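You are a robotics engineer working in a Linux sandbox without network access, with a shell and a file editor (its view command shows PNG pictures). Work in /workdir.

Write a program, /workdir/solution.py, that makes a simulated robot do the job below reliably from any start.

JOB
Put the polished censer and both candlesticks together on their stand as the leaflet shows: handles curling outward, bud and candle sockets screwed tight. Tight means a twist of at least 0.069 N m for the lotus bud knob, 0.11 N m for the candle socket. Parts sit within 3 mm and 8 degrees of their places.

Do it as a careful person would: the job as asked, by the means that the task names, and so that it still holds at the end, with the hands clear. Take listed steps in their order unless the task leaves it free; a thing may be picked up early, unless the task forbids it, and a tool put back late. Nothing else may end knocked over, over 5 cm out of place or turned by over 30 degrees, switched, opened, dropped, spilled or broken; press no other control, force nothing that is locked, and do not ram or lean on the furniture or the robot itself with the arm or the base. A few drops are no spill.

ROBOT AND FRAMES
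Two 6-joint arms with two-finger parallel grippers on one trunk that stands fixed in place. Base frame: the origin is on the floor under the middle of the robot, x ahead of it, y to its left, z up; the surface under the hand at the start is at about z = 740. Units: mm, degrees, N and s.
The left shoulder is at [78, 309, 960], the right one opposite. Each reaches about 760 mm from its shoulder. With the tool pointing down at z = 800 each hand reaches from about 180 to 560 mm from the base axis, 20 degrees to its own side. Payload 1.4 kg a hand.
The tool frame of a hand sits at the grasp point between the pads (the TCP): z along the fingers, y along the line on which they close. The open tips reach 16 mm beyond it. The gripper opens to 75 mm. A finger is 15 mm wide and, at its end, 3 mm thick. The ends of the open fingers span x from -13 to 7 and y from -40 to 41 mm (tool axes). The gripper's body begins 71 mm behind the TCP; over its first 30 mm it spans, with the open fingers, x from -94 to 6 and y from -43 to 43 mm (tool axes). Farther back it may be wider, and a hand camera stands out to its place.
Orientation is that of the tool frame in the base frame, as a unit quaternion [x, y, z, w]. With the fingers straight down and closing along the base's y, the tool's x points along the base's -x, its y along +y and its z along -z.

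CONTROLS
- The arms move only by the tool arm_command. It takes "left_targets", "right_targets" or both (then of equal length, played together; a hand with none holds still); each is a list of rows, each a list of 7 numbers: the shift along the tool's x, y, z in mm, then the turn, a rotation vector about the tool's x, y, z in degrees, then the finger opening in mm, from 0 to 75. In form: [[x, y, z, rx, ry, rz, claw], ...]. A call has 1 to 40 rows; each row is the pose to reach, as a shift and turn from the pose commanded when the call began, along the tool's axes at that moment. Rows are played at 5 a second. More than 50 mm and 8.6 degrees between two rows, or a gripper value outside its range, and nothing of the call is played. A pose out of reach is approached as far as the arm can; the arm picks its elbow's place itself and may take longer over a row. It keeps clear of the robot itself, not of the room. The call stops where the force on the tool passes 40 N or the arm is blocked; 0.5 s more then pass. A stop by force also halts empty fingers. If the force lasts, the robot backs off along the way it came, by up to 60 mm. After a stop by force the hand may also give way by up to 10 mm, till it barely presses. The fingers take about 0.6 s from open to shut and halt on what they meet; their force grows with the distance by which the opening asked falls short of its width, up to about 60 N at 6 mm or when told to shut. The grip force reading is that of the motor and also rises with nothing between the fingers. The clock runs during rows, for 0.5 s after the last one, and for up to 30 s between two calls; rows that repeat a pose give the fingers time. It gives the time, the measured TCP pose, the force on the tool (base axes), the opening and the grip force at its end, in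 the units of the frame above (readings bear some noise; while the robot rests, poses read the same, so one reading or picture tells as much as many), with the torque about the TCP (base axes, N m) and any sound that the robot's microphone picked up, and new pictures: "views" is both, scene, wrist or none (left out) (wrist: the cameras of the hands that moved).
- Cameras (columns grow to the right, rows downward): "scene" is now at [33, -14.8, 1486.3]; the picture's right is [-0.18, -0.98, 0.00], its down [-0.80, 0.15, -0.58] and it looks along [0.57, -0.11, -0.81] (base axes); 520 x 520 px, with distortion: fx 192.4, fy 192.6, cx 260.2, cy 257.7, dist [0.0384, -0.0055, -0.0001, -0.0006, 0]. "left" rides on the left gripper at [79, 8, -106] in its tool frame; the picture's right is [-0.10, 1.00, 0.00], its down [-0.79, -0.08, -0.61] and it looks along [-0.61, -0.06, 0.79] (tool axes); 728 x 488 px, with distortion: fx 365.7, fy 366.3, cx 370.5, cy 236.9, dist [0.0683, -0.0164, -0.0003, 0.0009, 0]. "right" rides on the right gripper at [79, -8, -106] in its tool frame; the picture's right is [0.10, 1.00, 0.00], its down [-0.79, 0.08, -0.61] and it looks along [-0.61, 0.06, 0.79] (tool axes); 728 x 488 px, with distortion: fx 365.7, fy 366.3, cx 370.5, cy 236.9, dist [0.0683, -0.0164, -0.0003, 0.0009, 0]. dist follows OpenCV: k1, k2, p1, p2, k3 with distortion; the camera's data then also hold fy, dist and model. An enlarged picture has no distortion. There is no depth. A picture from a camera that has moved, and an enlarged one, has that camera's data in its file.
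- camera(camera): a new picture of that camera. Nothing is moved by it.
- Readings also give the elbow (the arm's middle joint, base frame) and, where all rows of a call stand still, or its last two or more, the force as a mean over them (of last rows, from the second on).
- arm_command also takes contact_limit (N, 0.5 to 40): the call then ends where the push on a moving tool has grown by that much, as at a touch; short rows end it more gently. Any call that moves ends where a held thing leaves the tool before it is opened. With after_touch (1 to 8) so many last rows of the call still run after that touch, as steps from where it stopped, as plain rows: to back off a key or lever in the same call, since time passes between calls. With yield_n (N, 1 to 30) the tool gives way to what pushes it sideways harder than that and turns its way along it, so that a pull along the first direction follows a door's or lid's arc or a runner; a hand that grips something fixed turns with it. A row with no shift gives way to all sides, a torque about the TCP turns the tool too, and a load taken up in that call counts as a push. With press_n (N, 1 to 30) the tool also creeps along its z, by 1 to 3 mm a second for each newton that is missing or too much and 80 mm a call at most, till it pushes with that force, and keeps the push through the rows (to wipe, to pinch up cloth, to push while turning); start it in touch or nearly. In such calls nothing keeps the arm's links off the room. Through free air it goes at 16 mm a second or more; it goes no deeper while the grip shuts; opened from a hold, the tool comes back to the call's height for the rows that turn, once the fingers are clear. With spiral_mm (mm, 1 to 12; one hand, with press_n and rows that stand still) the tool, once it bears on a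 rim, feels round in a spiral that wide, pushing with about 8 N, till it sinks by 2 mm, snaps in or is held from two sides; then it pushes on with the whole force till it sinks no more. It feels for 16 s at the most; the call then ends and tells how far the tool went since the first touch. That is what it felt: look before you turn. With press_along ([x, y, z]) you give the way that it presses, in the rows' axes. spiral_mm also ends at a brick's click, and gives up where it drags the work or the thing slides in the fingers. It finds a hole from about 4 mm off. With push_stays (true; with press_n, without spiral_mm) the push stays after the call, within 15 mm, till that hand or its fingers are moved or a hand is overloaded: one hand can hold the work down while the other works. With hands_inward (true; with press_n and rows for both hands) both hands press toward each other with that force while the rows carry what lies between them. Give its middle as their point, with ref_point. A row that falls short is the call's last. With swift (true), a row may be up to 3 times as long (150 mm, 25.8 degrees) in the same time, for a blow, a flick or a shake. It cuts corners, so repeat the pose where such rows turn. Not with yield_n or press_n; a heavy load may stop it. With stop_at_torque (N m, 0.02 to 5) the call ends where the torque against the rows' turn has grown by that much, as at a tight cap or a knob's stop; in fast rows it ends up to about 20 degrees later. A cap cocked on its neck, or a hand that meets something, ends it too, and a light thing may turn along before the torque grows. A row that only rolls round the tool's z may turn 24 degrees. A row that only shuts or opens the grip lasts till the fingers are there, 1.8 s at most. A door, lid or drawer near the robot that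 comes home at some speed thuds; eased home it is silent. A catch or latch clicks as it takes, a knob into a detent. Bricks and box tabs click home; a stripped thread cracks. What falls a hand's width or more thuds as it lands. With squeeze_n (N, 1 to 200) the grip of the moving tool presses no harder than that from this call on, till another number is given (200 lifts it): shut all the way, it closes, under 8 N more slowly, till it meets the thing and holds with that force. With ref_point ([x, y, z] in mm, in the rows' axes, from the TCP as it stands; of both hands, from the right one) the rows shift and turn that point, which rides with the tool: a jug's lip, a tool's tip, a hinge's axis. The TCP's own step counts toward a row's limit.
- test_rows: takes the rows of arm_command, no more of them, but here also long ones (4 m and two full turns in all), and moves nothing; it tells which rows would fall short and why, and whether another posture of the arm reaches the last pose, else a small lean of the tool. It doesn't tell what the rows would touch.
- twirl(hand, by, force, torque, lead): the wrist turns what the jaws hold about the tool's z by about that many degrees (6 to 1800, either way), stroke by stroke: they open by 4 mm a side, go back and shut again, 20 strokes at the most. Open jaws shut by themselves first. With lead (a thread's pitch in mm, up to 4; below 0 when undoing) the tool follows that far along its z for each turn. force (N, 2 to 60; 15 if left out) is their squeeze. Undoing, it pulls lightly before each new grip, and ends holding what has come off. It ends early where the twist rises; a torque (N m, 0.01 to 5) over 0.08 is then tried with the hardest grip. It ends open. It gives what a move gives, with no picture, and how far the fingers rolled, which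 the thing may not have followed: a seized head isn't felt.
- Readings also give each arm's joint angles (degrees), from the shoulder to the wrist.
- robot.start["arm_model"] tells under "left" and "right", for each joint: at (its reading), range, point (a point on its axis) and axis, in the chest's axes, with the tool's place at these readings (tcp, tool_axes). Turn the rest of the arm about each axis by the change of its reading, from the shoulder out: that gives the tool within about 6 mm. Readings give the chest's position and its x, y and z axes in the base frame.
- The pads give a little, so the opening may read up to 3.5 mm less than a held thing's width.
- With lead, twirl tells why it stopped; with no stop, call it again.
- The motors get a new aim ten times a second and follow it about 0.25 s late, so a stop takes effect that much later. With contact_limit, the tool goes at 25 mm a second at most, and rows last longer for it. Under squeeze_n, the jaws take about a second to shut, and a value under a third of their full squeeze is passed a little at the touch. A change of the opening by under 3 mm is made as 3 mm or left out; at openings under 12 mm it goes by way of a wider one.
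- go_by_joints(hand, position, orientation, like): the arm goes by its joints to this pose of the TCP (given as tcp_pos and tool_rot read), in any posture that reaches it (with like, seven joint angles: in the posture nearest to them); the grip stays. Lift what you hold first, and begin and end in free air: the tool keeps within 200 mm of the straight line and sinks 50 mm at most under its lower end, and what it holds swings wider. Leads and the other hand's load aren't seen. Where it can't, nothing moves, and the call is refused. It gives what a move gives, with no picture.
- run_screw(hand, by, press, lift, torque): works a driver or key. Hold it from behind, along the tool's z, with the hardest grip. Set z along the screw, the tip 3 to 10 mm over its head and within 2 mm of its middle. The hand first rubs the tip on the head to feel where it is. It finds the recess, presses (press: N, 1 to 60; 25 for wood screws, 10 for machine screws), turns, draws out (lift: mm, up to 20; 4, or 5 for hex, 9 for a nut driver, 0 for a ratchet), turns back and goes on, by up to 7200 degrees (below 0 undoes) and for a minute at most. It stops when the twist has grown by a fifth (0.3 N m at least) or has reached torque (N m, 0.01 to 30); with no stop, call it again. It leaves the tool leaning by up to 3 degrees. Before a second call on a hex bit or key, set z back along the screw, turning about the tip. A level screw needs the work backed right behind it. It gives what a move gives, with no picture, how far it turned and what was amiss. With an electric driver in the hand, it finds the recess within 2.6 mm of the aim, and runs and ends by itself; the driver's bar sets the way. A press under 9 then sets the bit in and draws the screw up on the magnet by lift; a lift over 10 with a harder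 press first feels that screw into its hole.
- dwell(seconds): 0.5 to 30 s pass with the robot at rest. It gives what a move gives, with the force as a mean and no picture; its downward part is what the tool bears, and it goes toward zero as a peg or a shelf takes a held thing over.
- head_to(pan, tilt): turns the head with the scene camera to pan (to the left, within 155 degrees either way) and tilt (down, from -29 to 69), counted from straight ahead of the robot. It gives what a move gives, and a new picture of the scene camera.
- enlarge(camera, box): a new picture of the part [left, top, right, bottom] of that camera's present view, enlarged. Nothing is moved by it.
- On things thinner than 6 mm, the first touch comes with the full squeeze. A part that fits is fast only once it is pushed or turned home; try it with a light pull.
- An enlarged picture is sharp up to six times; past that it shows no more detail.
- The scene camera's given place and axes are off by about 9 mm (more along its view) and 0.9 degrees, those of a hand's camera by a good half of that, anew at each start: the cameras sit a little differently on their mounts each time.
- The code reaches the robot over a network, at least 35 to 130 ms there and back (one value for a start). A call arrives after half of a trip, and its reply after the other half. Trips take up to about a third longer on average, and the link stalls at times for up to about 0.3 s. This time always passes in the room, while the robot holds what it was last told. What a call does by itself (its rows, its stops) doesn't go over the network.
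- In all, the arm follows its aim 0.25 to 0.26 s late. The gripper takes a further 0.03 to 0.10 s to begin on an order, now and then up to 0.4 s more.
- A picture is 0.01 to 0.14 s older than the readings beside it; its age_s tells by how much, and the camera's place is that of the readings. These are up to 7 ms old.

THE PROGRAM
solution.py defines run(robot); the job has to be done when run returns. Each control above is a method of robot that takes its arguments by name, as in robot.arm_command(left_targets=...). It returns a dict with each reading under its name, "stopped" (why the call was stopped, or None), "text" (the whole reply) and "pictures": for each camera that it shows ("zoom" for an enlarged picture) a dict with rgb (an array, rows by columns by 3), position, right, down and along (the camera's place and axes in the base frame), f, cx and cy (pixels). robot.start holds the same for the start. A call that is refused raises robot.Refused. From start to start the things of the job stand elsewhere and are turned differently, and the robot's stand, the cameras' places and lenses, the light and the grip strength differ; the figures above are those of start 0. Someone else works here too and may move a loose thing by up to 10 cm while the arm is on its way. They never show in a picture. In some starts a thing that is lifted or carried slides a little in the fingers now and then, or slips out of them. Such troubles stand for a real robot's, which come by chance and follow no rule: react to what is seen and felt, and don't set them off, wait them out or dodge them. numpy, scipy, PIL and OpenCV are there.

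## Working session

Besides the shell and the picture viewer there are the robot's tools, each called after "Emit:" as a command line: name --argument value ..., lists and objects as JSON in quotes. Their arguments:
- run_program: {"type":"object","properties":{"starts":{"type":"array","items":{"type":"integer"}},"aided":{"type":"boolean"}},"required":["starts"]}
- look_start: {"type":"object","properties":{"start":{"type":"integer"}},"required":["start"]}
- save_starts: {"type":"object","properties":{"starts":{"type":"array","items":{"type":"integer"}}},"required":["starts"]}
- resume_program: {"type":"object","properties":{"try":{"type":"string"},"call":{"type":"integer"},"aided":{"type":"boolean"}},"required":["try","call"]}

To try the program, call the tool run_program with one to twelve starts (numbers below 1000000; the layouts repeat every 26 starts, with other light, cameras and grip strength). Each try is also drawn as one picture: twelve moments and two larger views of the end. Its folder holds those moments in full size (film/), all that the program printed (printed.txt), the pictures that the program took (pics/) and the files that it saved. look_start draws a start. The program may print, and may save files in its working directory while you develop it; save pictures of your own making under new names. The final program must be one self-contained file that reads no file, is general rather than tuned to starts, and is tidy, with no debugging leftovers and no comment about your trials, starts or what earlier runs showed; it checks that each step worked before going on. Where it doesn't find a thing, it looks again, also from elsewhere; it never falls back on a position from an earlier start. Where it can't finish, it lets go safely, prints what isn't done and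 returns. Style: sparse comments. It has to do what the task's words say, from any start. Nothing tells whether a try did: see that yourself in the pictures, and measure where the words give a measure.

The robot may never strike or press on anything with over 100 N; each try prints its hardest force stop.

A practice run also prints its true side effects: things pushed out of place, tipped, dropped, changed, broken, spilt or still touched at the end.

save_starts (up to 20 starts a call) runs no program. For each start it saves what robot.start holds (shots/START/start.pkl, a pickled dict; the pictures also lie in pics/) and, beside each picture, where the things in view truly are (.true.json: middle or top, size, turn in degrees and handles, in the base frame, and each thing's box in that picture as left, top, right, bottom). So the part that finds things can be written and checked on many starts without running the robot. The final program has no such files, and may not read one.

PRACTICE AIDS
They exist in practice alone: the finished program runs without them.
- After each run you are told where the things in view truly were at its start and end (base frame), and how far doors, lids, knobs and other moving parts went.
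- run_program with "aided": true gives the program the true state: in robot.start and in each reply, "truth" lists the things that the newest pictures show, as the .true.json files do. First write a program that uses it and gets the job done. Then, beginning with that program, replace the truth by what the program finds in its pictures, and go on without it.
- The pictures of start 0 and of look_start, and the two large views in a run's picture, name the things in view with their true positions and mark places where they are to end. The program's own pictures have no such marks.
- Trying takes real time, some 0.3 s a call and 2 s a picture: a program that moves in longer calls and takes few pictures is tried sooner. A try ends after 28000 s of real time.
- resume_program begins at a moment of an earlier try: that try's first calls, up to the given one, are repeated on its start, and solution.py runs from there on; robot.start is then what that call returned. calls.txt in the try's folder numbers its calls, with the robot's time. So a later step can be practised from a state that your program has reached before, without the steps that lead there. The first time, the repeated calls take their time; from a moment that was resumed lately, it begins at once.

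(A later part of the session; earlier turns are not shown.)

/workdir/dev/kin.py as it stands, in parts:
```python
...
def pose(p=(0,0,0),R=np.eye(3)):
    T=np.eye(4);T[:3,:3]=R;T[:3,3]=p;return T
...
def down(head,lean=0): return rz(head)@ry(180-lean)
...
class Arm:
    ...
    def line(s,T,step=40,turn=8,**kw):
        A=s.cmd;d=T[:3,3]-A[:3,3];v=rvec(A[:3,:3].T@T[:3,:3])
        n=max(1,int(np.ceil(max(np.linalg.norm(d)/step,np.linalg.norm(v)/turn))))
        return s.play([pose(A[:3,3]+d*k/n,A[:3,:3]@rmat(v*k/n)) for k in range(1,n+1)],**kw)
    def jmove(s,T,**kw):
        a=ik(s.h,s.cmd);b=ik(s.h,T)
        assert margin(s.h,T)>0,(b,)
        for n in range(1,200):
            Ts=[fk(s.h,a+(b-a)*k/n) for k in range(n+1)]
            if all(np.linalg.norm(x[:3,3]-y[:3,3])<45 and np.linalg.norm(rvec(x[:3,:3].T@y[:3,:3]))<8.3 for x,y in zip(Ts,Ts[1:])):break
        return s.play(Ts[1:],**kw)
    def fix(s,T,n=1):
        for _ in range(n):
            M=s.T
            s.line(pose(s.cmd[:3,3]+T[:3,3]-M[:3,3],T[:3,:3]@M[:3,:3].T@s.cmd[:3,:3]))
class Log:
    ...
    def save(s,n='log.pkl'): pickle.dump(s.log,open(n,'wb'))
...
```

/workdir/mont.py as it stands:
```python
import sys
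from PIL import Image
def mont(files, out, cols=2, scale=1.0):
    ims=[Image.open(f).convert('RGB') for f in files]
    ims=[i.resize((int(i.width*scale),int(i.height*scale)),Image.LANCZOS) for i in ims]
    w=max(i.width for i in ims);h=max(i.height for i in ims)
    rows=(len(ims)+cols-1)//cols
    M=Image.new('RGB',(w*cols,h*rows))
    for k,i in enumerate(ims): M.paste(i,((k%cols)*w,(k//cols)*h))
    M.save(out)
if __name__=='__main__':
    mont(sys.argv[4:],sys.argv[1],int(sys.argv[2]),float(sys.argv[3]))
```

Emit:
run_program --starts '[2]' --aided true

```text
start 2: the program ran to its end; ended at 148 s after 138 calls; force stops 0; side effects: none; picture: runs/007_start2/film.png
truly, at the start (base frame, mm): altar stand middle [455.0, 53.0, 752.0], turned -92.0 degrees; censer plinth middle [634.0, 31.0, 751.0], turned 29.0 degrees; censer bowl middle [425.0, -389.0, 774.0], turned 23.0 degrees; censer lid middle [412.0, 294.0, 758.0], turned -147.0 degrees; censer handle middle [590.0, 456.0, 779.0], turned 5.0 degrees; candlestick foot middle [352.0, 121.0, 794.0], turned -12.0 degrees; candlestick stem middle [669.0, 198.0, 767.0], turned -11.0 degrees; wax dish middle [437.0, 519.0, 746.0], turned 70.0 degrees; censer handle middle [595.0, 400.0, 779.0], turned 5.0 degrees; candlestick foot middle [544.0, -200.0, 794.0], turned 70.0 degrees; candlestick stem middle [386.0, -206.0, 767.0], turned 11.0 degrees; wax dish middle [571.0, -74.0, 746.0], turned -116.0 degrees; lotus bud knob middle [353.0, -70.0, 750.0], turned 134.0 degrees; candle socket middle [584.0, 282.0, 751.0], turned 116.0 degrees; candle socket middle [670.0, -216.0, 751.0], turned -102.0 degrees; handle block middle [583.0, 427.0, 751.0], turned -85.0 degrees
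truly, at the end (base frame, mm): altar stand middle [455.0, 53.0, 752.0], turned -92.0 degrees; censer plinth middle [634.0, 31.0, 751.0], turned 29.0 degrees; censer bowl middle [470.0, -514.0, 772.0], turned 88.0 degrees; censer lid middle [412.0, 294.0, 758.0], turned -147.0 degrees; censer handle middle [590.0, 456.0, 779.0], turned 5.0 degrees; candlestick foot middle [352.0, 121.0, 794.0], turned -12.0 degrees; candlestick stem middle [669.0, 198.0, 767.0], turned -11.0 degrees; wax dish middle [437.0, 519.0, 746.0], turned 70.0 degrees; censer handle middle [595.0, 400.0, 779.0], turned 5.0 degrees; candlestick foot middle [544.0, -200.0, 794.0], turned 70.0 degrees; candlestick stem middle [386.0, -206.0, 767.0], turned 11.0 degrees; wax dish middle [571.0, -74.0, 746.0], turned -116.0 degrees; lotus bud knob middle [353.0, -70.0, 750.0], turned 134.0 degrees; candle socket middle [584.0, 282.0, 751.0], turned 116.0 degrees; candle socket middle [670.0, -216.0, 751.0], turned -102.0 degrees; handle block middle [583.0, 427.0, 751.0], turned -85.0 degrees
skip bowl 113.0 25
skip bowl 203.0 25
skip bowl -13.703347268385258 88
skip socket -102.0 25
skip socket 78.0 25
skip socket 168.0 25
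skip socket 7.840599271450612 88
skip foot 11.673710312884788 88
skip dish 23.858371735897133 88
skip knob 134.0 25
skip knob 224.0 25
skip knob 38.1313087154126 88
skip plinth -25.10971987660469 45
skip plinth -25.10971987660469 88
skip foot -31.508867681172383 14
skip foot -31.508867681172383 88
skip stem -9.508085600460927 45
skip stem -9.508085600460927 88
skip socket 116.0 25
skip socket 206.0 25
skip socket -1.967402029919306 88
skip lid -0.9765380357615641 88
skip handle 95.0 25
skip handle 185.0 25
skip handle 275.0 25
skip handle 10.587321318237134 88
skip handle 95.0 25
skip handle 185.0 25
skip handle 275.0 25
skip handle 16.40124529393591 88
skip dish 30.152383526125387 88
```

```bash
cd /workdir; R=$(ls -d runs/* | tail -1); ls $R; python3 mont.py v/a.png 3 0.8 $R/z_{plinth,lid,bowl}*.png; python3 mont.py v/b.png 3 .8 $R/z_{foot1,stem1,dish1,knob}*.png;  python3 mont.py v/c.png 3 .8 $R/z_{handle1,socket}*.png
```

```text
calls.txt
film
film.png
log.pkl
pics
printed.txt
solution.py
z_bowl1_0.png
z_bowl1_3.png
z_dish1_0.png
z_dish1_1.png
z_dish2_0.png
z_dish2_1.png
z_foot1_0.png
z_foot1_1.png
z_foot2_1.png
z_handle1_0.png
z_handle1_5.png
z_handle1_6.png
z_handle2_0.png
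z_handle2_5.png
z_handle2_6.png
z_knob1_2.png
z_knob1_3.png
z_lid1_0.png
z_lid1_1.png
z_plinth1_0.png
z_socket1_1.png
z_socket2_2.png
z_socket2_3.png
z_stem1_0.png
z_stem1_1.png
z_stem1_2.png
z_stem2_0.png
```

View /workdir/v/a.png

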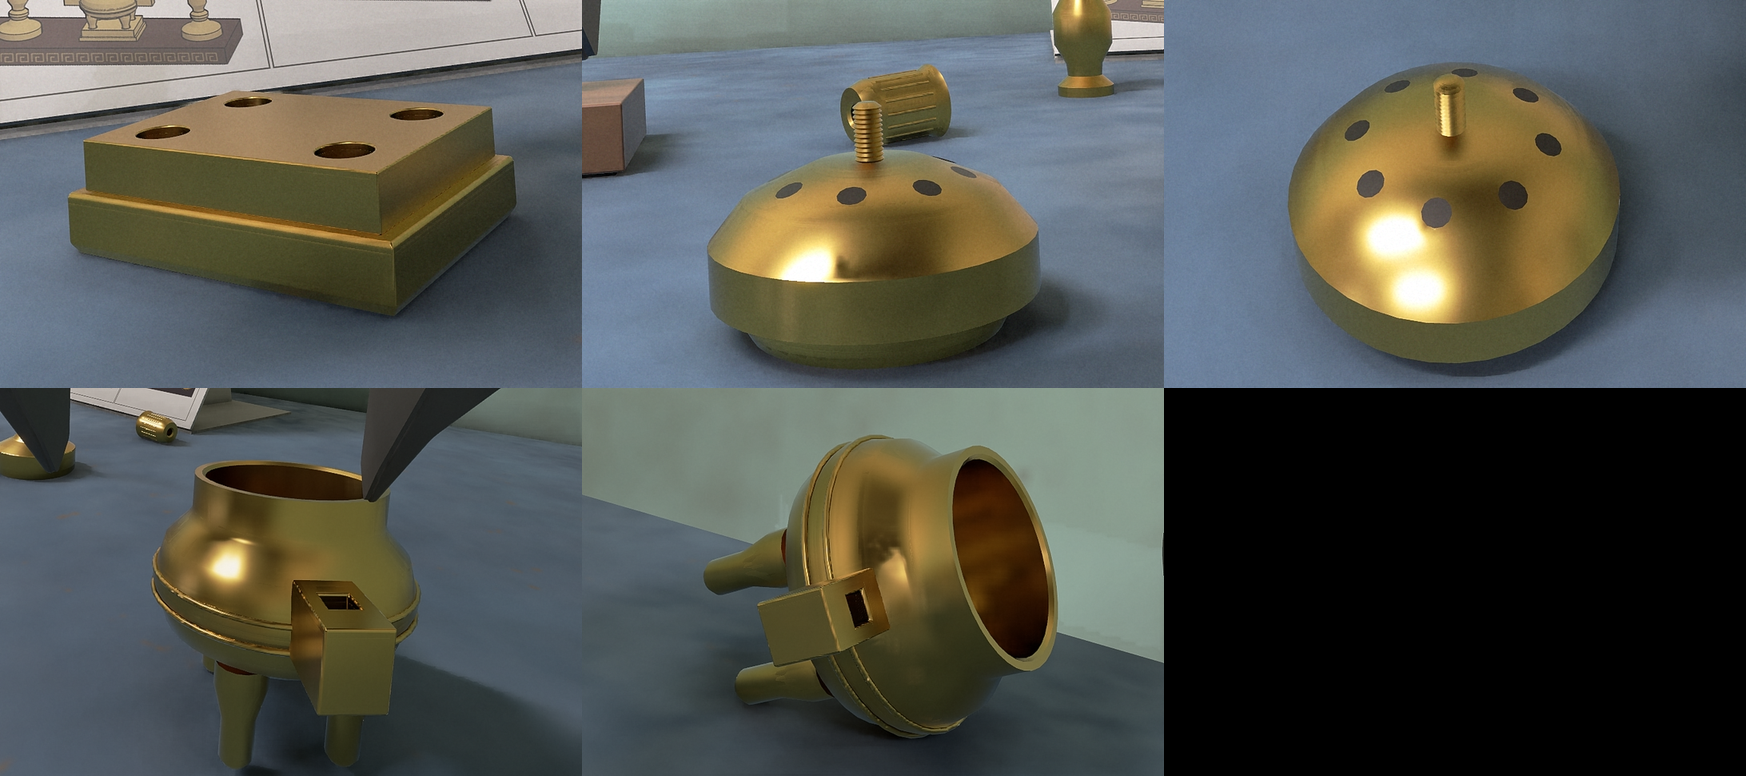

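View /workdir/v/b.png

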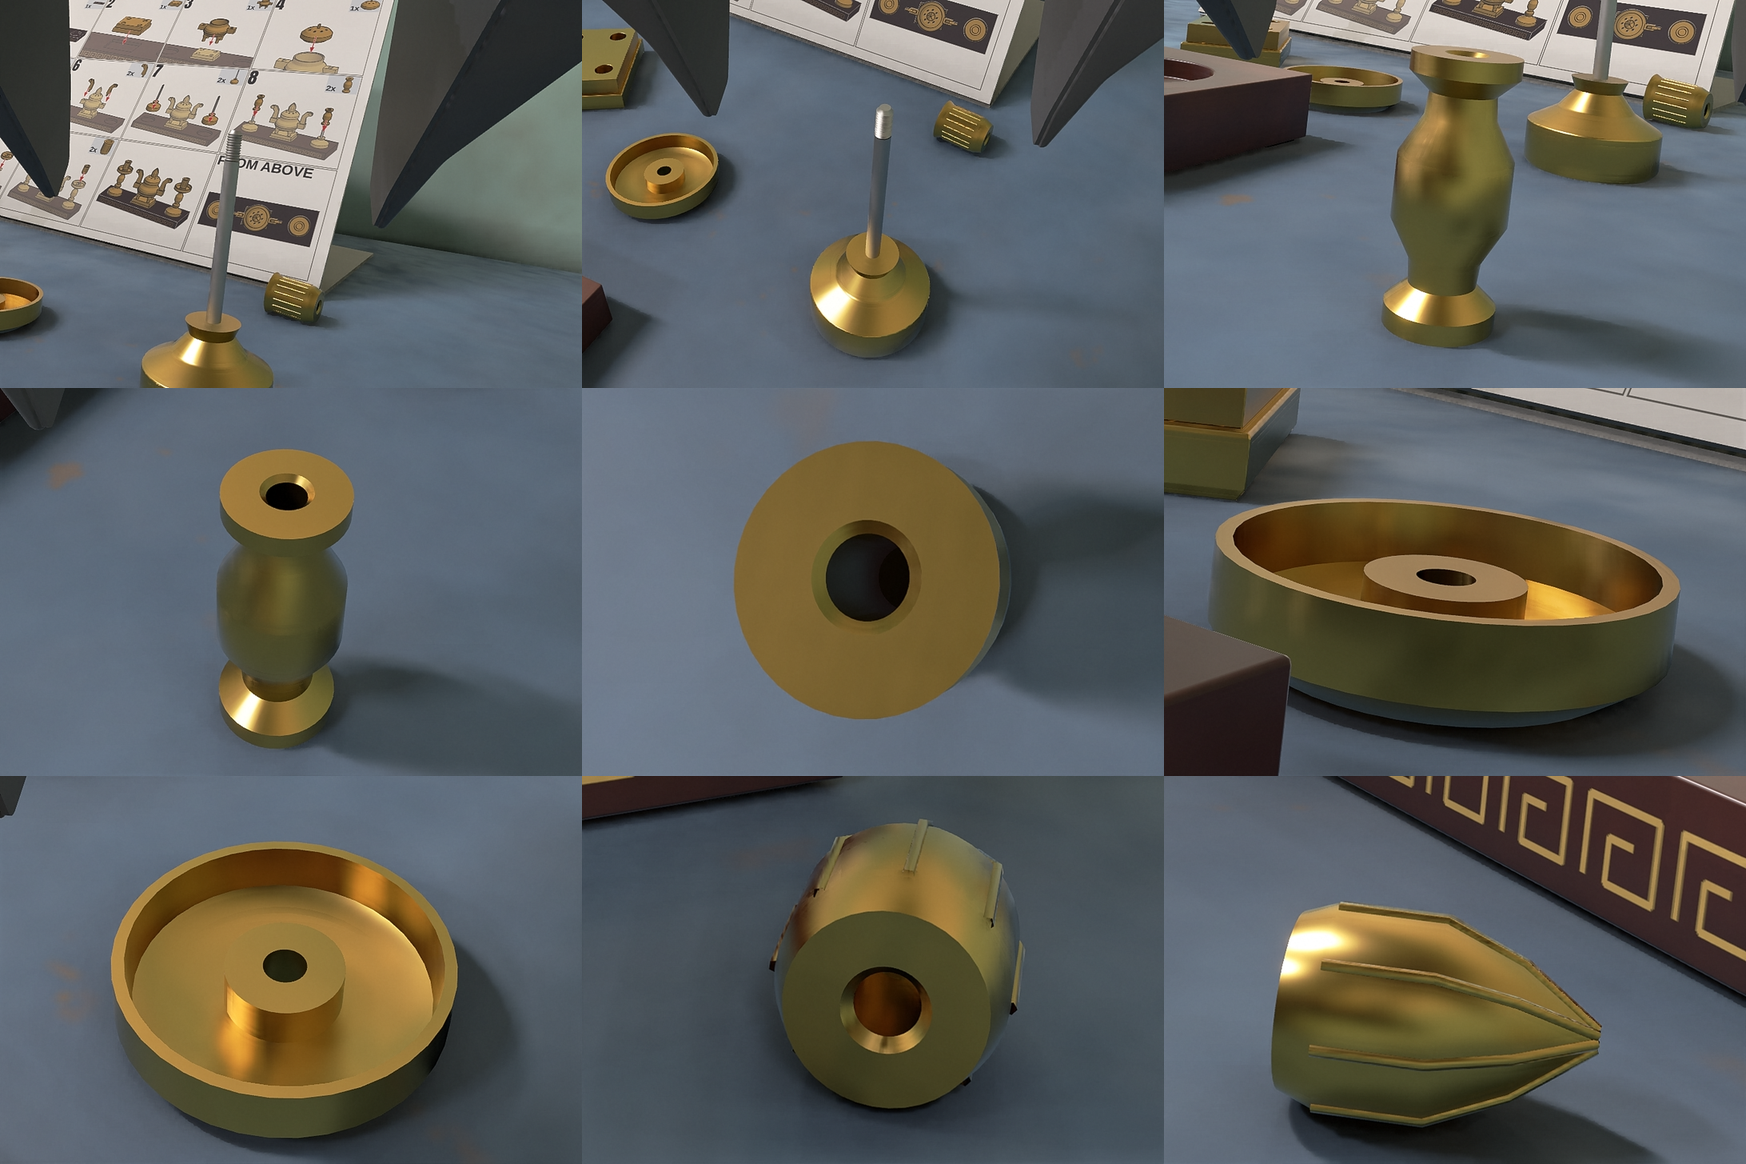

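View /workdir/v/c.png

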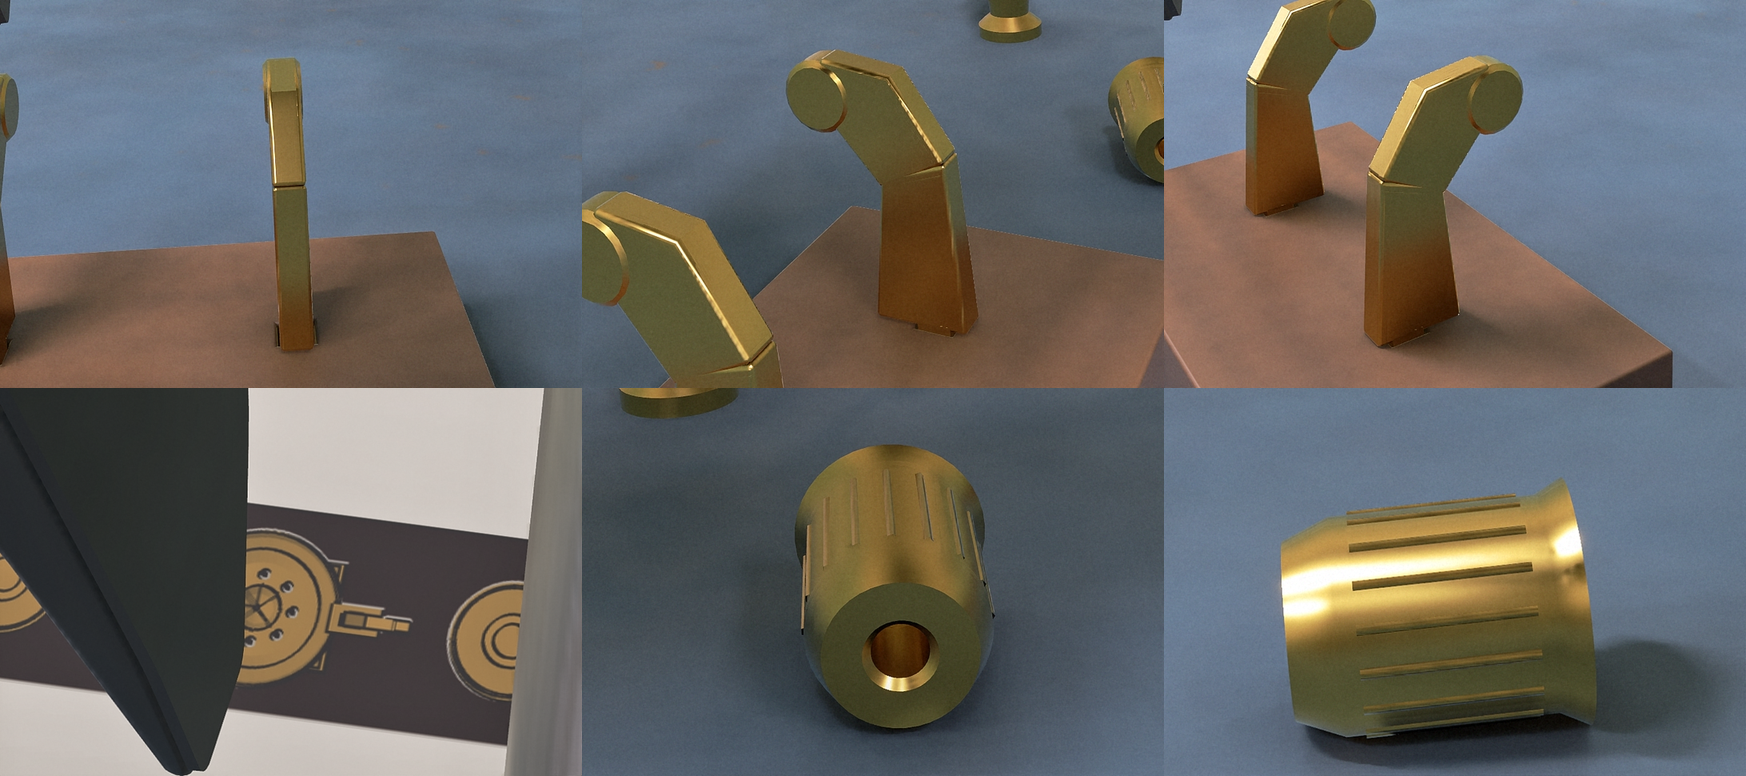

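```bash
cd /workdir; cat > solution.py <<'EOF'
import sys; sys.path.insert(0,'/workdir/dev')
from kin import *
def run(robot):
    robot=Log(robot)
    A=Arm(robot,'right');h='right'
    R=down(20,15)
    A.jmove(pose([510,-30,900],R),gap=0)
    T=pose([515,-30,815],R);A.line(T);A.fix(T)
    robot.camera(camera=h)
    A.line(pose([515,-30,760],R),step=5,contact_limit=8,views='wrist')
    print(A.r['text'])
    A.line(pose(A.T[:3,3]+[0,0,8],R))
    p=A.T[:3,3]
    for k in range(1,9):
        A.line(pose(p+[-12*k,0,0],R),step=4)
        print(A.T[:3,3],A.r['right_force'])
    A.line(pose(A.T[:3,3]+[10,0,100],R),views='both')
    robot.save()
EOF
```

```text
(no output)
```

Emit:
run_program --starts '[2]' --aided true

```text
start 2: the program crashed; ended at 0 s after 0 calls; force stops 0; side effects: none; picture: runs/008_start2/film.png
truly, at the start (base frame, mm): altar stand middle [455.0, 53.0, 752.0], turned -92.0 degrees; censer plinth middle [634.0, 31.0, 751.0], turned 29.0 degrees; censer bowl middle [425.0, -389.0, 774.0], turned 23.0 degrees; censer lid middle [412.0, 294.0, 758.0], turned -147.0 degrees; censer handle middle [590.0, 456.0, 779.0], turned 5.0 degrees; candlestick foot middle [352.0, 121.0, 794.0], turned -12.0 degrees; candlestick stem middle [669.0, 198.0, 767.0], turned -11.0 degrees; wax dish middle [437.0, 519.0, 746.0], turned 70.0 degrees; censer handle middle [595.0, 400.0, 779.0], turned 5.0 degrees; candlestick foot middle [544.0, -200.0, 794.0], turned 70.0 degrees; candlestick stem middle [386.0, -206.0, 767.0], turned 11.0 degrees; wax dish middle [571.0, -74.0, 746.0], turned -116.0 degrees; lotus bud knob middle [353.0, -70.0, 750.0], turned 134.0 degrees; candle socket middle [584.0, 282.0, 751.0], turned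 116.0 degrees; candle socket middle [670.0, -216.0, 751.0], turned -102.0 degrees; handle block middle [583.0, 427.0, 751.0], turned -85.0 degrees
truly, at the end (base frame, mm): altar stand middle [455.0, 53.0, 752.0], turned -92.0 degrees; censer plinth middle [634.0, 31.0, 751.0], turned 29.0 degrees; censer bowl middle [425.0, -389.0, 774.0], turned 23.0 degrees; censer lid middle [412.0, 294.0, 758.0], turned -147.0 degrees; censer handle middle [590.0, 456.0, 779.0], turned 5.0 degrees; candlestick foot middle [352.0, 121.0, 794.0], turned -12.0 degrees; candlestick stem middle [669.0, 198.0, 767.0], turned -11.0 degrees; wax dish middle [437.0, 519.0, 746.0], turned 70.0 degrees; censer handle middle [595.0, 400.0, 779.0], turned 5.0 degrees; candlestick foot middle [544.0, -200.0, 794.0], turned 70.0 degrees; candlestick stem middle [386.0, -206.0, 767.0], turned 11.0 degrees; wax dish middle [571.0, -74.0, 746.0], turned -116.0 degrees; lotus bud knob middle [353.0, -70.0, 750.0], turned 134.0 degrees; candle socket middle [584.0, 282.0, 751.0], turned 116.0 degrees; candle socket middle [670.0, -216.0, 751.0], turned -102.0 degrees; handle block middle [583.0, 427.0, 751.0], turned -85.0 degrees
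Traceback (most recent call last):
  File "solution.py", line 7, in run
    A.jmove(pose([510,-30,900],R),gap=0)
    ~~~~~~~^^^^^^^^^^^^^^^^^^^^^^^^^^^^^
  File "/workdir/dev/kin.py", line 64, in jmove
    assert margin(s.h,T)>0,(b,)
           ^^^^^^^^^^^^^^^
AssertionError: (None,)
```

```bash
cd /workdir; cat > solution.py <<'EOF'
import sys; sys.path.insert(0,'/workdir/dev')
from kin import *
def run(robot):
    robot=Log(robot)
    A=Arm(robot,'left');h='left'
    R=down(-10,15)
    A.jmove(pose([459,165,900],R),gap=0)
    T=pose([459,165,800],R);A.line(T);A.fix(T)
    robot.camera(camera=h)
    A.line(pose([459,165,760],R),step=5,contact_limit=8,views='wrist')
    print(A.r['text'])
    p=A.T[:3,3]
    for k in range(1,11):
        A.line(pose(p+[12*k,-2*k,0],R),step=4)
        print(A.T[:3,3],A.r['left_force'])
    A.line(pose(A.T[:3,3]+[-10,0,50],R),views='both')
    robot.save()
EOF
```

```text
(no output)
```

Emit:
run_program --starts '[2]' --aided true

```text
start 2: the program ran to its end; ended at 23 s after 16 calls; force stops 0; side effects: none; picture: runs/009_start2/film.png
truly, at the start (base frame, mm): altar stand middle [455.0, 53.0, 752.0], turned -92.0 degrees; censer plinth middle [634.0, 31.0, 751.0], turned 29.0 degrees; censer bowl middle [425.0, -389.0, 774.0], turned 23.0 degrees; censer lid middle [412.0, 294.0, 758.0], turned -147.0 degrees; censer handle middle [590.0, 456.0, 779.0], turned 5.0 degrees; candlestick foot middle [352.0, 121.0, 794.0], turned -12.0 degrees; candlestick stem middle [669.0, 198.0, 767.0], turned -11.0 degrees; wax dish middle [437.0, 519.0, 746.0], turned 70.0 degrees; censer handle middle [595.0, 400.0, 779.0], turned 5.0 degrees; candlestick foot middle [544.0, -200.0, 794.0], turned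 70.0 degrees; candlestick stem middle [386.0, -206.0, 767.0], turned 11.0 degrees; wax dish middle [571.0, -74.0, 746.0], turned -116.0 degrees; lotus bud knob middle [353.0, -70.0, 750.0], turned 134.0 degrees; candle socket middle [584.0, 282.0, 751.0], turned 116.0 degrees; candle socket middle [670.0, -216.0, 751.0], turned -102.0 degrees; handle block middle [583.0, 427.0, 751.0], turned -85.0 degrees
truly, at the end (base frame, mm): altar stand middle [455.0, 53.0, 752.0], turned -92.0 degrees; censer plinth middle [634.0, 31.0, 751.0], turned 29.0 degrees; censer bowl middle [425.0, -389.0, 774.0], turned 23.0 degrees; censer lid middle [412.0, 294.0, 758.0], turned -147.0 degrees; candlestick foot middle [352.0, 121.0, 794.0], turned -12.0 degrees; candlestick stem middle [669.0, 198.0, 767.0], turned -11.0 degrees; wax dish middle [437.0, 519.0, 746.0], turned 70.0 degrees; candlestick foot middle [544.0, -200.0, 794.0], turned 70.0 degrees; candlestick stem middle [386.0, -206.0, 767.0], turned 11.0 degrees; wax dish middle [571.0, -74.0, 746.0], turned -116.0 degrees; lotus bud knob middle [353.0, -70.0, 750.0], turned 134.0 degrees; candle socket middle [584.0, 282.0, 751.0], turned 116.0 degrees; candle socket middle [670.0, -216.0, 751.0], turned -102.0 degrees; censer leaflet middle [843.0, -37.0, 873.0], turned -100.0 degrees
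time: 7.2
left_tcp_pos: [463.8, 161.7, 773.5]
left_tool_rot: [0.087, 0.986, -0.013, 0.14]
left_force: [-0.2, -0.3, 6.7]
left_torque: [0.01, 0.08, 0.0]
left_finger_gap: 0.0
left_grasp_force: 43.0
left_joint angles: [18.9, 41.2, 0.0, 96.9, 25.9, 92.3, 8.5]
left_elbow: [242.9, 237.0, 1159.0]
right_tcp_pos: [278.0, -439.5, 958.1]
right_tool_rot: [0.006, 1.0, -0.001, -0.011]
right_force: [0.2, 0.5, -0.6]
right_torque: [-0.03, 0.02, 0.0]
right_finger_gap: 74.9
right_grasp_force: 0.1
right_joint angles: [-27.8, 6.7, 0.0, 102.7, 71.7, 90.6, -27.0]
right_elbow: [105.1, -324.0, 1222.0]
left joints allow a turn about the tool's z of: [130.0, -110.0]
chest position: [-0.2, 0.0, 960.0]
chest axes: [[1.0, 0.0, 0.0001], [0.0, 1.0, 0.0], [-0.0001, 0.0, 1.0]]
head pan, tilt: [-1.7, 48.6]
[477.1 157.9 779.2] [-5.6, 2.1, 1.5]
[484.7 156.4 780.2] [-8.0, 1.8, 2.5]
[491.6 154.9 781.1] [-8.1, 2.5, 2.5]
[506.9 152.2 781.1] [-8.6, 2.1, 1.3]
[524.3 149.4 780.8] [-8.6, 2.4, 1.0]
[537.5 148.2 782.1] [-10.9, 3.0, 0.8]
[549.6 145.1 783.1] [-10.0, 2.5, 1.3]
[561.9 143.2 783.7] [-11.1, 2.5, 1.3]
[574.  140.  782.6] [-11.8, 3.4, 0.6]
[588.4 137.9 783.1] [-11.0, 3.4, 1.3]
```

```bash
cd /workdir; cat > solution.py <<'EOF'
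import sys; sys.path.insert(0,'/workdir/dev')
from kin import *
def run(robot):
    robot=Log(robot)
    A=Arm(robot,'left');h='left'
    R=down(-10,10)
    A.jmove(pose([380,185,900],R),gap=0)
    T=pose([380,185,800],R);A.line(T);A.fix(T)
    A.line(pose([380,185,740],R),step=5,contact_limit=8,views='wrist')
    p=A.T[:3,3]+[0,0,4]
    for k in range(1,12):
        A.line(pose(p+[8*k,0,-k*1.0],R),step=4)
        print(A.T[:3,3],A.r['left_force'])
        if A.r['stopped']: break
    robot.camera(camera=h)
    A.line(pose(A.T[:3,3]+[-10,0,50],R),views='both')
    robot.save()
EOF
```

```text
(no output)
```

Emit:
run_program --starts '[2]' --aided true

```text
start 2: the program ran to its end; ended at 23 s after 17 calls; force stops 0; side effects: none; picture: runs/010_start2/film.png
truly, at the start (base frame, mm): altar stand middle [455.0, 53.0, 752.0], turned -92.0 degrees; censer plinth middle [634.0, 31.0, 751.0], turned 29.0 degrees; censer bowl middle [425.0, -389.0, 774.0], turned 23.0 degrees; censer lid middle [412.0, 294.0, 758.0], turned -147.0 degrees; censer handle middle [590.0, 456.0, 779.0], turned 5.0 degrees; candlestick foot middle [352.0, 121.0, 794.0], turned -12.0 degrees; candlestick stem middle [669.0, 198.0, 767.0], turned -11.0 degrees; wax dish middle [437.0, 519.0, 746.0], turned 70.0 degrees; censer handle middle [595.0, 400.0, 779.0], turned 5.0 degrees; candlestick foot middle [544.0, -200.0, 794.0], turned 70.0 degrees; candlestick stem middle [386.0, -206.0, 767.0], turned 11.0 degrees; wax dish middle [571.0, -74.0, 746.0], turned -116.0 degrees; lotus bud knob middle [353.0, -70.0, 750.0], turned 134.0 degrees; candle socket middle [584.0, 282.0, 751.0], turned 116.0 degrees; candle socket middle [670.0, -216.0, 751.0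], turned -102.0 degrees; handle block middle [583.0, 427.0, 751.0], turned -85.0 degrees
truly, at the end (base frame, mm): altar stand middle [455.0, 54.0, 752.0], turned -93.0 degrees; censer plinth middle [634.0, 31.0, 751.0], turned 29.0 degrees; censer bowl middle [425.0, -389.0, 774.0], turned 23.0 degrees; censer lid middle [412.0, 294.0, 758.0], turned -147.0 degrees; candlestick foot middle [352.0, 121.0, 794.0], turned -12.0 degrees; candlestick stem middle [669.0, 198.0, 767.0], turned -11.0 degrees; censer handle middle [595.0, 400.0, 779.0], turned 5.0 degrees; candlestick foot middle [544.0, -200.0, 794.0], turned 70.0 degrees; candlestick stem middle [386.0, -206.0, 767.0], turned 11.0 degrees; wax dish middle [571.0, -74.0, 746.0], turned -116.0 degrees; lotus bud knob middle [353.0, -70.0, 750.0], turned 134.0 degrees; candle socket middle [584.0, 282.0, 751.0], turned 116.0 degrees; candle socket middle [670.0, -216.0, 751.0], turned -102.0 degrees; handle block middle [583.0, 427.0, 751.0], turned -85.0 degrees
STOPPED stopped in row 11 (left hand): the force on the tool changed by as much as was asked; the commanded pose now lies on the row's line, as far along as the tool got
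[392.4 180.  761.3] [-5.0, 2.1, 1.2]
[395.5 179.4 761.5] [-5.8, 1.0, 2.1]
[395.7 179.8 762.2] [-8.1, 0.2, 3.8]
[395.9 180.1 762.7] [-9.3, 0.7, 5.7]
[396.3 179.9 763.1] [-11.4, 1.1, 6.9]
[396.7 180.2 763.8] [-12.4, -0.1, 8.9]
[396.8 180.7 764.3] [-12.9, 0.1, 10.2]
[397.1 180.8 764.8] [-14.2, 0.1, 11.0]
[397.4 180.5 765.4] [-16.0, 1.2, 10.8]
[397.7 180.7 765.9] [-16.3, 0.1, 13.1]
[398.3 180.8 766.4] [-16.9, 0.1, 12.7]
```

```bash
cd /workdir; cat > solution.py <<'EOF'
import sys; sys.path.insert(0,'/workdir/dev')
from kin import *
def run(robot):
    robot=Log(robot)
    A=Arm(robot,'left');h='left'
    R=down(-10,10)
    A.jmove(pose([380,185,900],R),gap=0)
    T=pose([380,185,800],R);A.line(T);A.fix(T)
    A.line(pose([380,185,740],R),step=5,contact_limit=8,views='wrist')
    print(A.T[:3,3],A.cmd[:3,3],A.r['left_force'])
    z=A.T[2,3]+9
    p=A.T[:3,3]+[0,0,10];A.line(pose(p,R))
    for k in range(1,15):
        A.line(pose(A.cmd[:3,3]+[12,0,z-A.T[2,3]],R),step=4)
        print(A.T[:3,3],A.r['left_force'])
        if A.r['stopped']: break
    robot.camera(camera=h)
    A.line(pose(A.T[:3,3]+[-10,0,50],R),views='both')
    robot.save()
EOF
```

```text
(no output)
```

Emit:
run_program --starts '[2]' --aided true

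```text
start 2: the program ran to its end; ended at 25 s after 17 calls; force stops 1, the hardest at 40 N; side effects: none; picture: runs/011_start2/film.png
truly, at the start (base frame, mm): altar stand middle [455.0, 53.0, 752.0], turned -92.0 degrees; censer plinth middle [634.0, 31.0, 751.0], turned 29.0 degrees; censer bowl middle [425.0, -389.0, 774.0], turned 23.0 degrees; censer lid middle [412.0, 294.0, 758.0], turned -147.0 degrees; censer handle middle [590.0, 456.0, 779.0], turned 5.0 degrees; candlestick foot middle [352.0, 121.0, 794.0], turned -12.0 degrees; candlestick stem middle [669.0, 198.0, 767.0], turned -11.0 degrees; wax dish middle [437.0, 519.0, 746.0], turned 70.0 degrees; censer handle middle [595.0, 400.0, 779.0], turned 5.0 degrees; candlestick foot middle [544.0, -200.0, 794.0], turned 70.0 degrees; candlestick stem middle [386.0, -206.0, 767.0], turned 11.0 degrees; wax dish middle [571.0, -74.0, 746.0], turned -116.0 degrees; lotus bud knob middle [353.0, -70.0, 750.0], turned 134.0 degrees; candle socket middle [584.0, 282.0, 751.0], turned 116.0 degrees; candle socket middle [670.0, -216.0, 751.0], turned -102.0 degrees; handle block middle [583.0, 427.0, 751.0], turned -85.0 degrees
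truly, at the end (base frame, mm): altar stand middle [455.0, 53.0, 752.0], turned -92.0 degrees; censer plinth middle [634.0, 31.0, 751.0], turned 29.0 degrees; censer bowl middle [425.0, -389.0, 774.0], turned 23.0 degrees; censer lid middle [412.0, 294.0, 758.0], turned -147.0 degrees; candlestick foot middle [352.0, 121.0, 794.0], turned -12.0 degrees; candlestick stem middle [669.0, 198.0, 767.0], turned -11.0 degrees; censer handle middle [595.0, 400.0, 779.0], turned 5.0 degrees; candlestick foot middle [544.0, -200.0, 794.0], turned 70.0 degrees; candlestick stem middle [386.0, -206.0, 767.0], turned 11.0 degrees; wax dish middle [571.0, -74.0, 746.0], turned -116.0 degrees; lotus bud knob middle [353.0, -70.0, 750.0], turned 134.0 degrees; candle socket middle [584.0, 282.0, 751.0], turned 116.0 degrees; candle socket middle [670.0, -216.0, 751.0], turned -102.0 degrees; handle block middle [583.0, 427.0, 751.0], turned -85.0 degrees
STOPPED stopped in row 11 (left hand): the force on the tool changed by as much as was asked; the commanded pose now lies on the row's line, as far along as the tool got
[383.5 182.2 755.6] [383.5 182.2 755.6] [0.0, -0.2, 1.9]
[391.1 182.  768.8] [-2.2, 0.7, -1.1]
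[403.3 180.1 774.6] [-6.7, 0.6, 2.8]
[404.6 180.3 774.7] [-9.2, 1.7, 11.0]
[405.4 180.6 774.9] [-10.6, 0.6, 16.4]
[406.5 181.2 775. ] [-13.7, 1.4, 21.6]
[407.4 181.2 775.2] [-12.9, 1.1, 26.0]
[408.4 181.1 775.1] [-13.1, 0.6, 30.6]
[409.3 181.1 775.1] [-14.0, 1.0, 34.1]
[409.6 181.6 773.5] [-13.9, 1.4, 36.3]
STOPPED stopped in row 4 (left hand): the force on the tool passed its limit at 40 N (the readings are from after the stop); the commanded pose is now the measured one
[408.  178.2 779.4] [0.0, 0.6, 3.4]
```

```bash
cd /workdir; cat > solution.py <<'EOF'
import sys; sys.path.insert(0,'/workdir/dev')
from kin import *
def run(robot):
    robot=Log(robot)
    A=Arm(robot,'left');h='left'
    R=down(-10,14)
    A.jmove(pose([525,180,850],R),gap=0)
    T=pose([528,180,800],R);A.line(T);A.fix(T)
    A.line(pose([528,180,740],R),step=5,contact_limit=8,views='wrist')
    print(A.T[:3,3],A.cmd[:3,3],A.r['left_force'])
    z=A.T[2,3]+6
    p=A.T[:3,3]+[0,0,8];A.line(pose(p,R))
    for k in range(1,15):
        A.line(pose(A.cmd[:3,3]+[-10,0,(z-A.T[2,3])*.5],R),step=4)
        print(A.T[:3,3],A.r['left_force'])
        if A.r['stopped'] or A.T[0,3]<430: break
    robot.camera(camera=h)
    A.line(pose(A.T[:3,3]+[10,0,50],R),views='both')
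    robot.save()
EOF
```

```text
(no output)
```

Emit:
run_program --starts '[2]' --aided true

```text
start 2: the program ran to its end; ended at 28 s after 21 calls; force stops 0; side effects: none; picture: runs/012_start2/film.png
truly, at the start (base frame, mm): altar stand middle [455.0, 53.0, 752.0], turned -92.0 degrees; censer plinth middle [634.0, 31.0, 751.0], turned 29.0 degrees; censer bowl middle [425.0, -389.0, 774.0], turned 23.0 degrees; censer lid middle [412.0, 294.0, 758.0], turned -147.0 degrees; censer handle middle [590.0, 456.0, 779.0], turned 5.0 degrees; candlestick foot middle [352.0, 121.0, 794.0], turned -12.0 degrees; candlestick stem middle [669.0, 198.0, 767.0], turned -11.0 degrees; wax dish middle [437.0, 519.0, 746.0], turned 70.0 degrees; censer handle middle [595.0, 400.0, 779.0], turned 5.0 degrees; candlestick foot middle [544.0, -200.0, 794.0], turned 70.0 degrees; candlestick stem middle [386.0, -206.0, 767.0], turned 11.0 degrees; wax dish middle [571.0, -74.0, 746.0], turned -116.0 degrees; lotus bud knob middle [353.0, -70.0, 750.0], turned 134.0 degrees; candle socket middle [584.0, 282.0, 751.0], turned 116.0 degrees; candle socket middle [670.0, -216.0, 751.0], turned -102.0 degrees; handle block middle [583.0, 427.0, 751.0], turned -85.0 degrees
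truly, at the end (base frame, mm): altar stand middle [429.0, 51.0, 752.0], turned -83.0 degrees; censer plinth middle [634.0, 31.0, 751.0], turned 29.0 degrees; censer bowl middle [425.0, -389.0, 774.0], turned 23.0 degrees; censer lid middle [412.0, 294.0, 758.0], turned -147.0 degrees; candlestick foot middle [346.0, 120.0, 794.0], turned -13.0 degrees; candlestick stem middle [669.0, 198.0, 767.0], turned -11.0 degrees; censer handle middle [595.0, 400.0, 779.0], turned 5.0 degrees; candlestick foot middle [544.0, -200.0, 794.0], turned 70.0 degrees; candlestick stem middle [386.0, -206.0, 767.0], turned 11.0 degrees; wax dish middle [571.0, -74.0, 746.0], turned -116.0 degrees; lotus bud knob middle [353.0, -70.0, 750.0], turned 134.0 degrees; candle socket middle [584.0, 282.0, 751.0], turned 116.0 degrees; candle socket middle [670.0, -216.0, 751.0], turned -102.0 degrees; handle block middle [583.0, 427.0, 751.0], turned -85.0 degrees; censer leaflet middle [843.0, -37.0, 873.0], turned -100.0 degrees
[533.2 177.4 755.8] [528. 180. 740.] [0.5, 0.1, 5.0]
[523.  178.9 756.9] [8.8, -1.4, -0.4]
[517.9 179.9 757.4] [8.7, -1.8, -2.1]
[513.  180.4 761.4] [8.8, -0.6, -1.2]
[507.5 180.4 764.5] [9.3, -1.2, -1.6]
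[502.8 180.6 766.3] [7.5, 0.0, -1.1]
[498.5 180.6 767.6] [9.1, -0.3, -0.6]
[495.5 180.3 768. ] [9.8, -0.1, 0.6]
[490.5 180.2 768.8] [9.0, 0.6, 1.2]
[488.6 179.8 768.7] [8.7, 1.2, 2.1]
[482.4 178.9 769.8] [8.7, 1.0, 2.5]
[481.8 179.  769.6] [9.6, 1.5, 2.0]
[476.3 177.7 770.1] [8.7, 1.8, 4.1]
[473.7 177.2 769.8] [9.2, 3.0, 4.7]
[470.6 176.8 769.8] [9.2, 3.2, 6.0]
```

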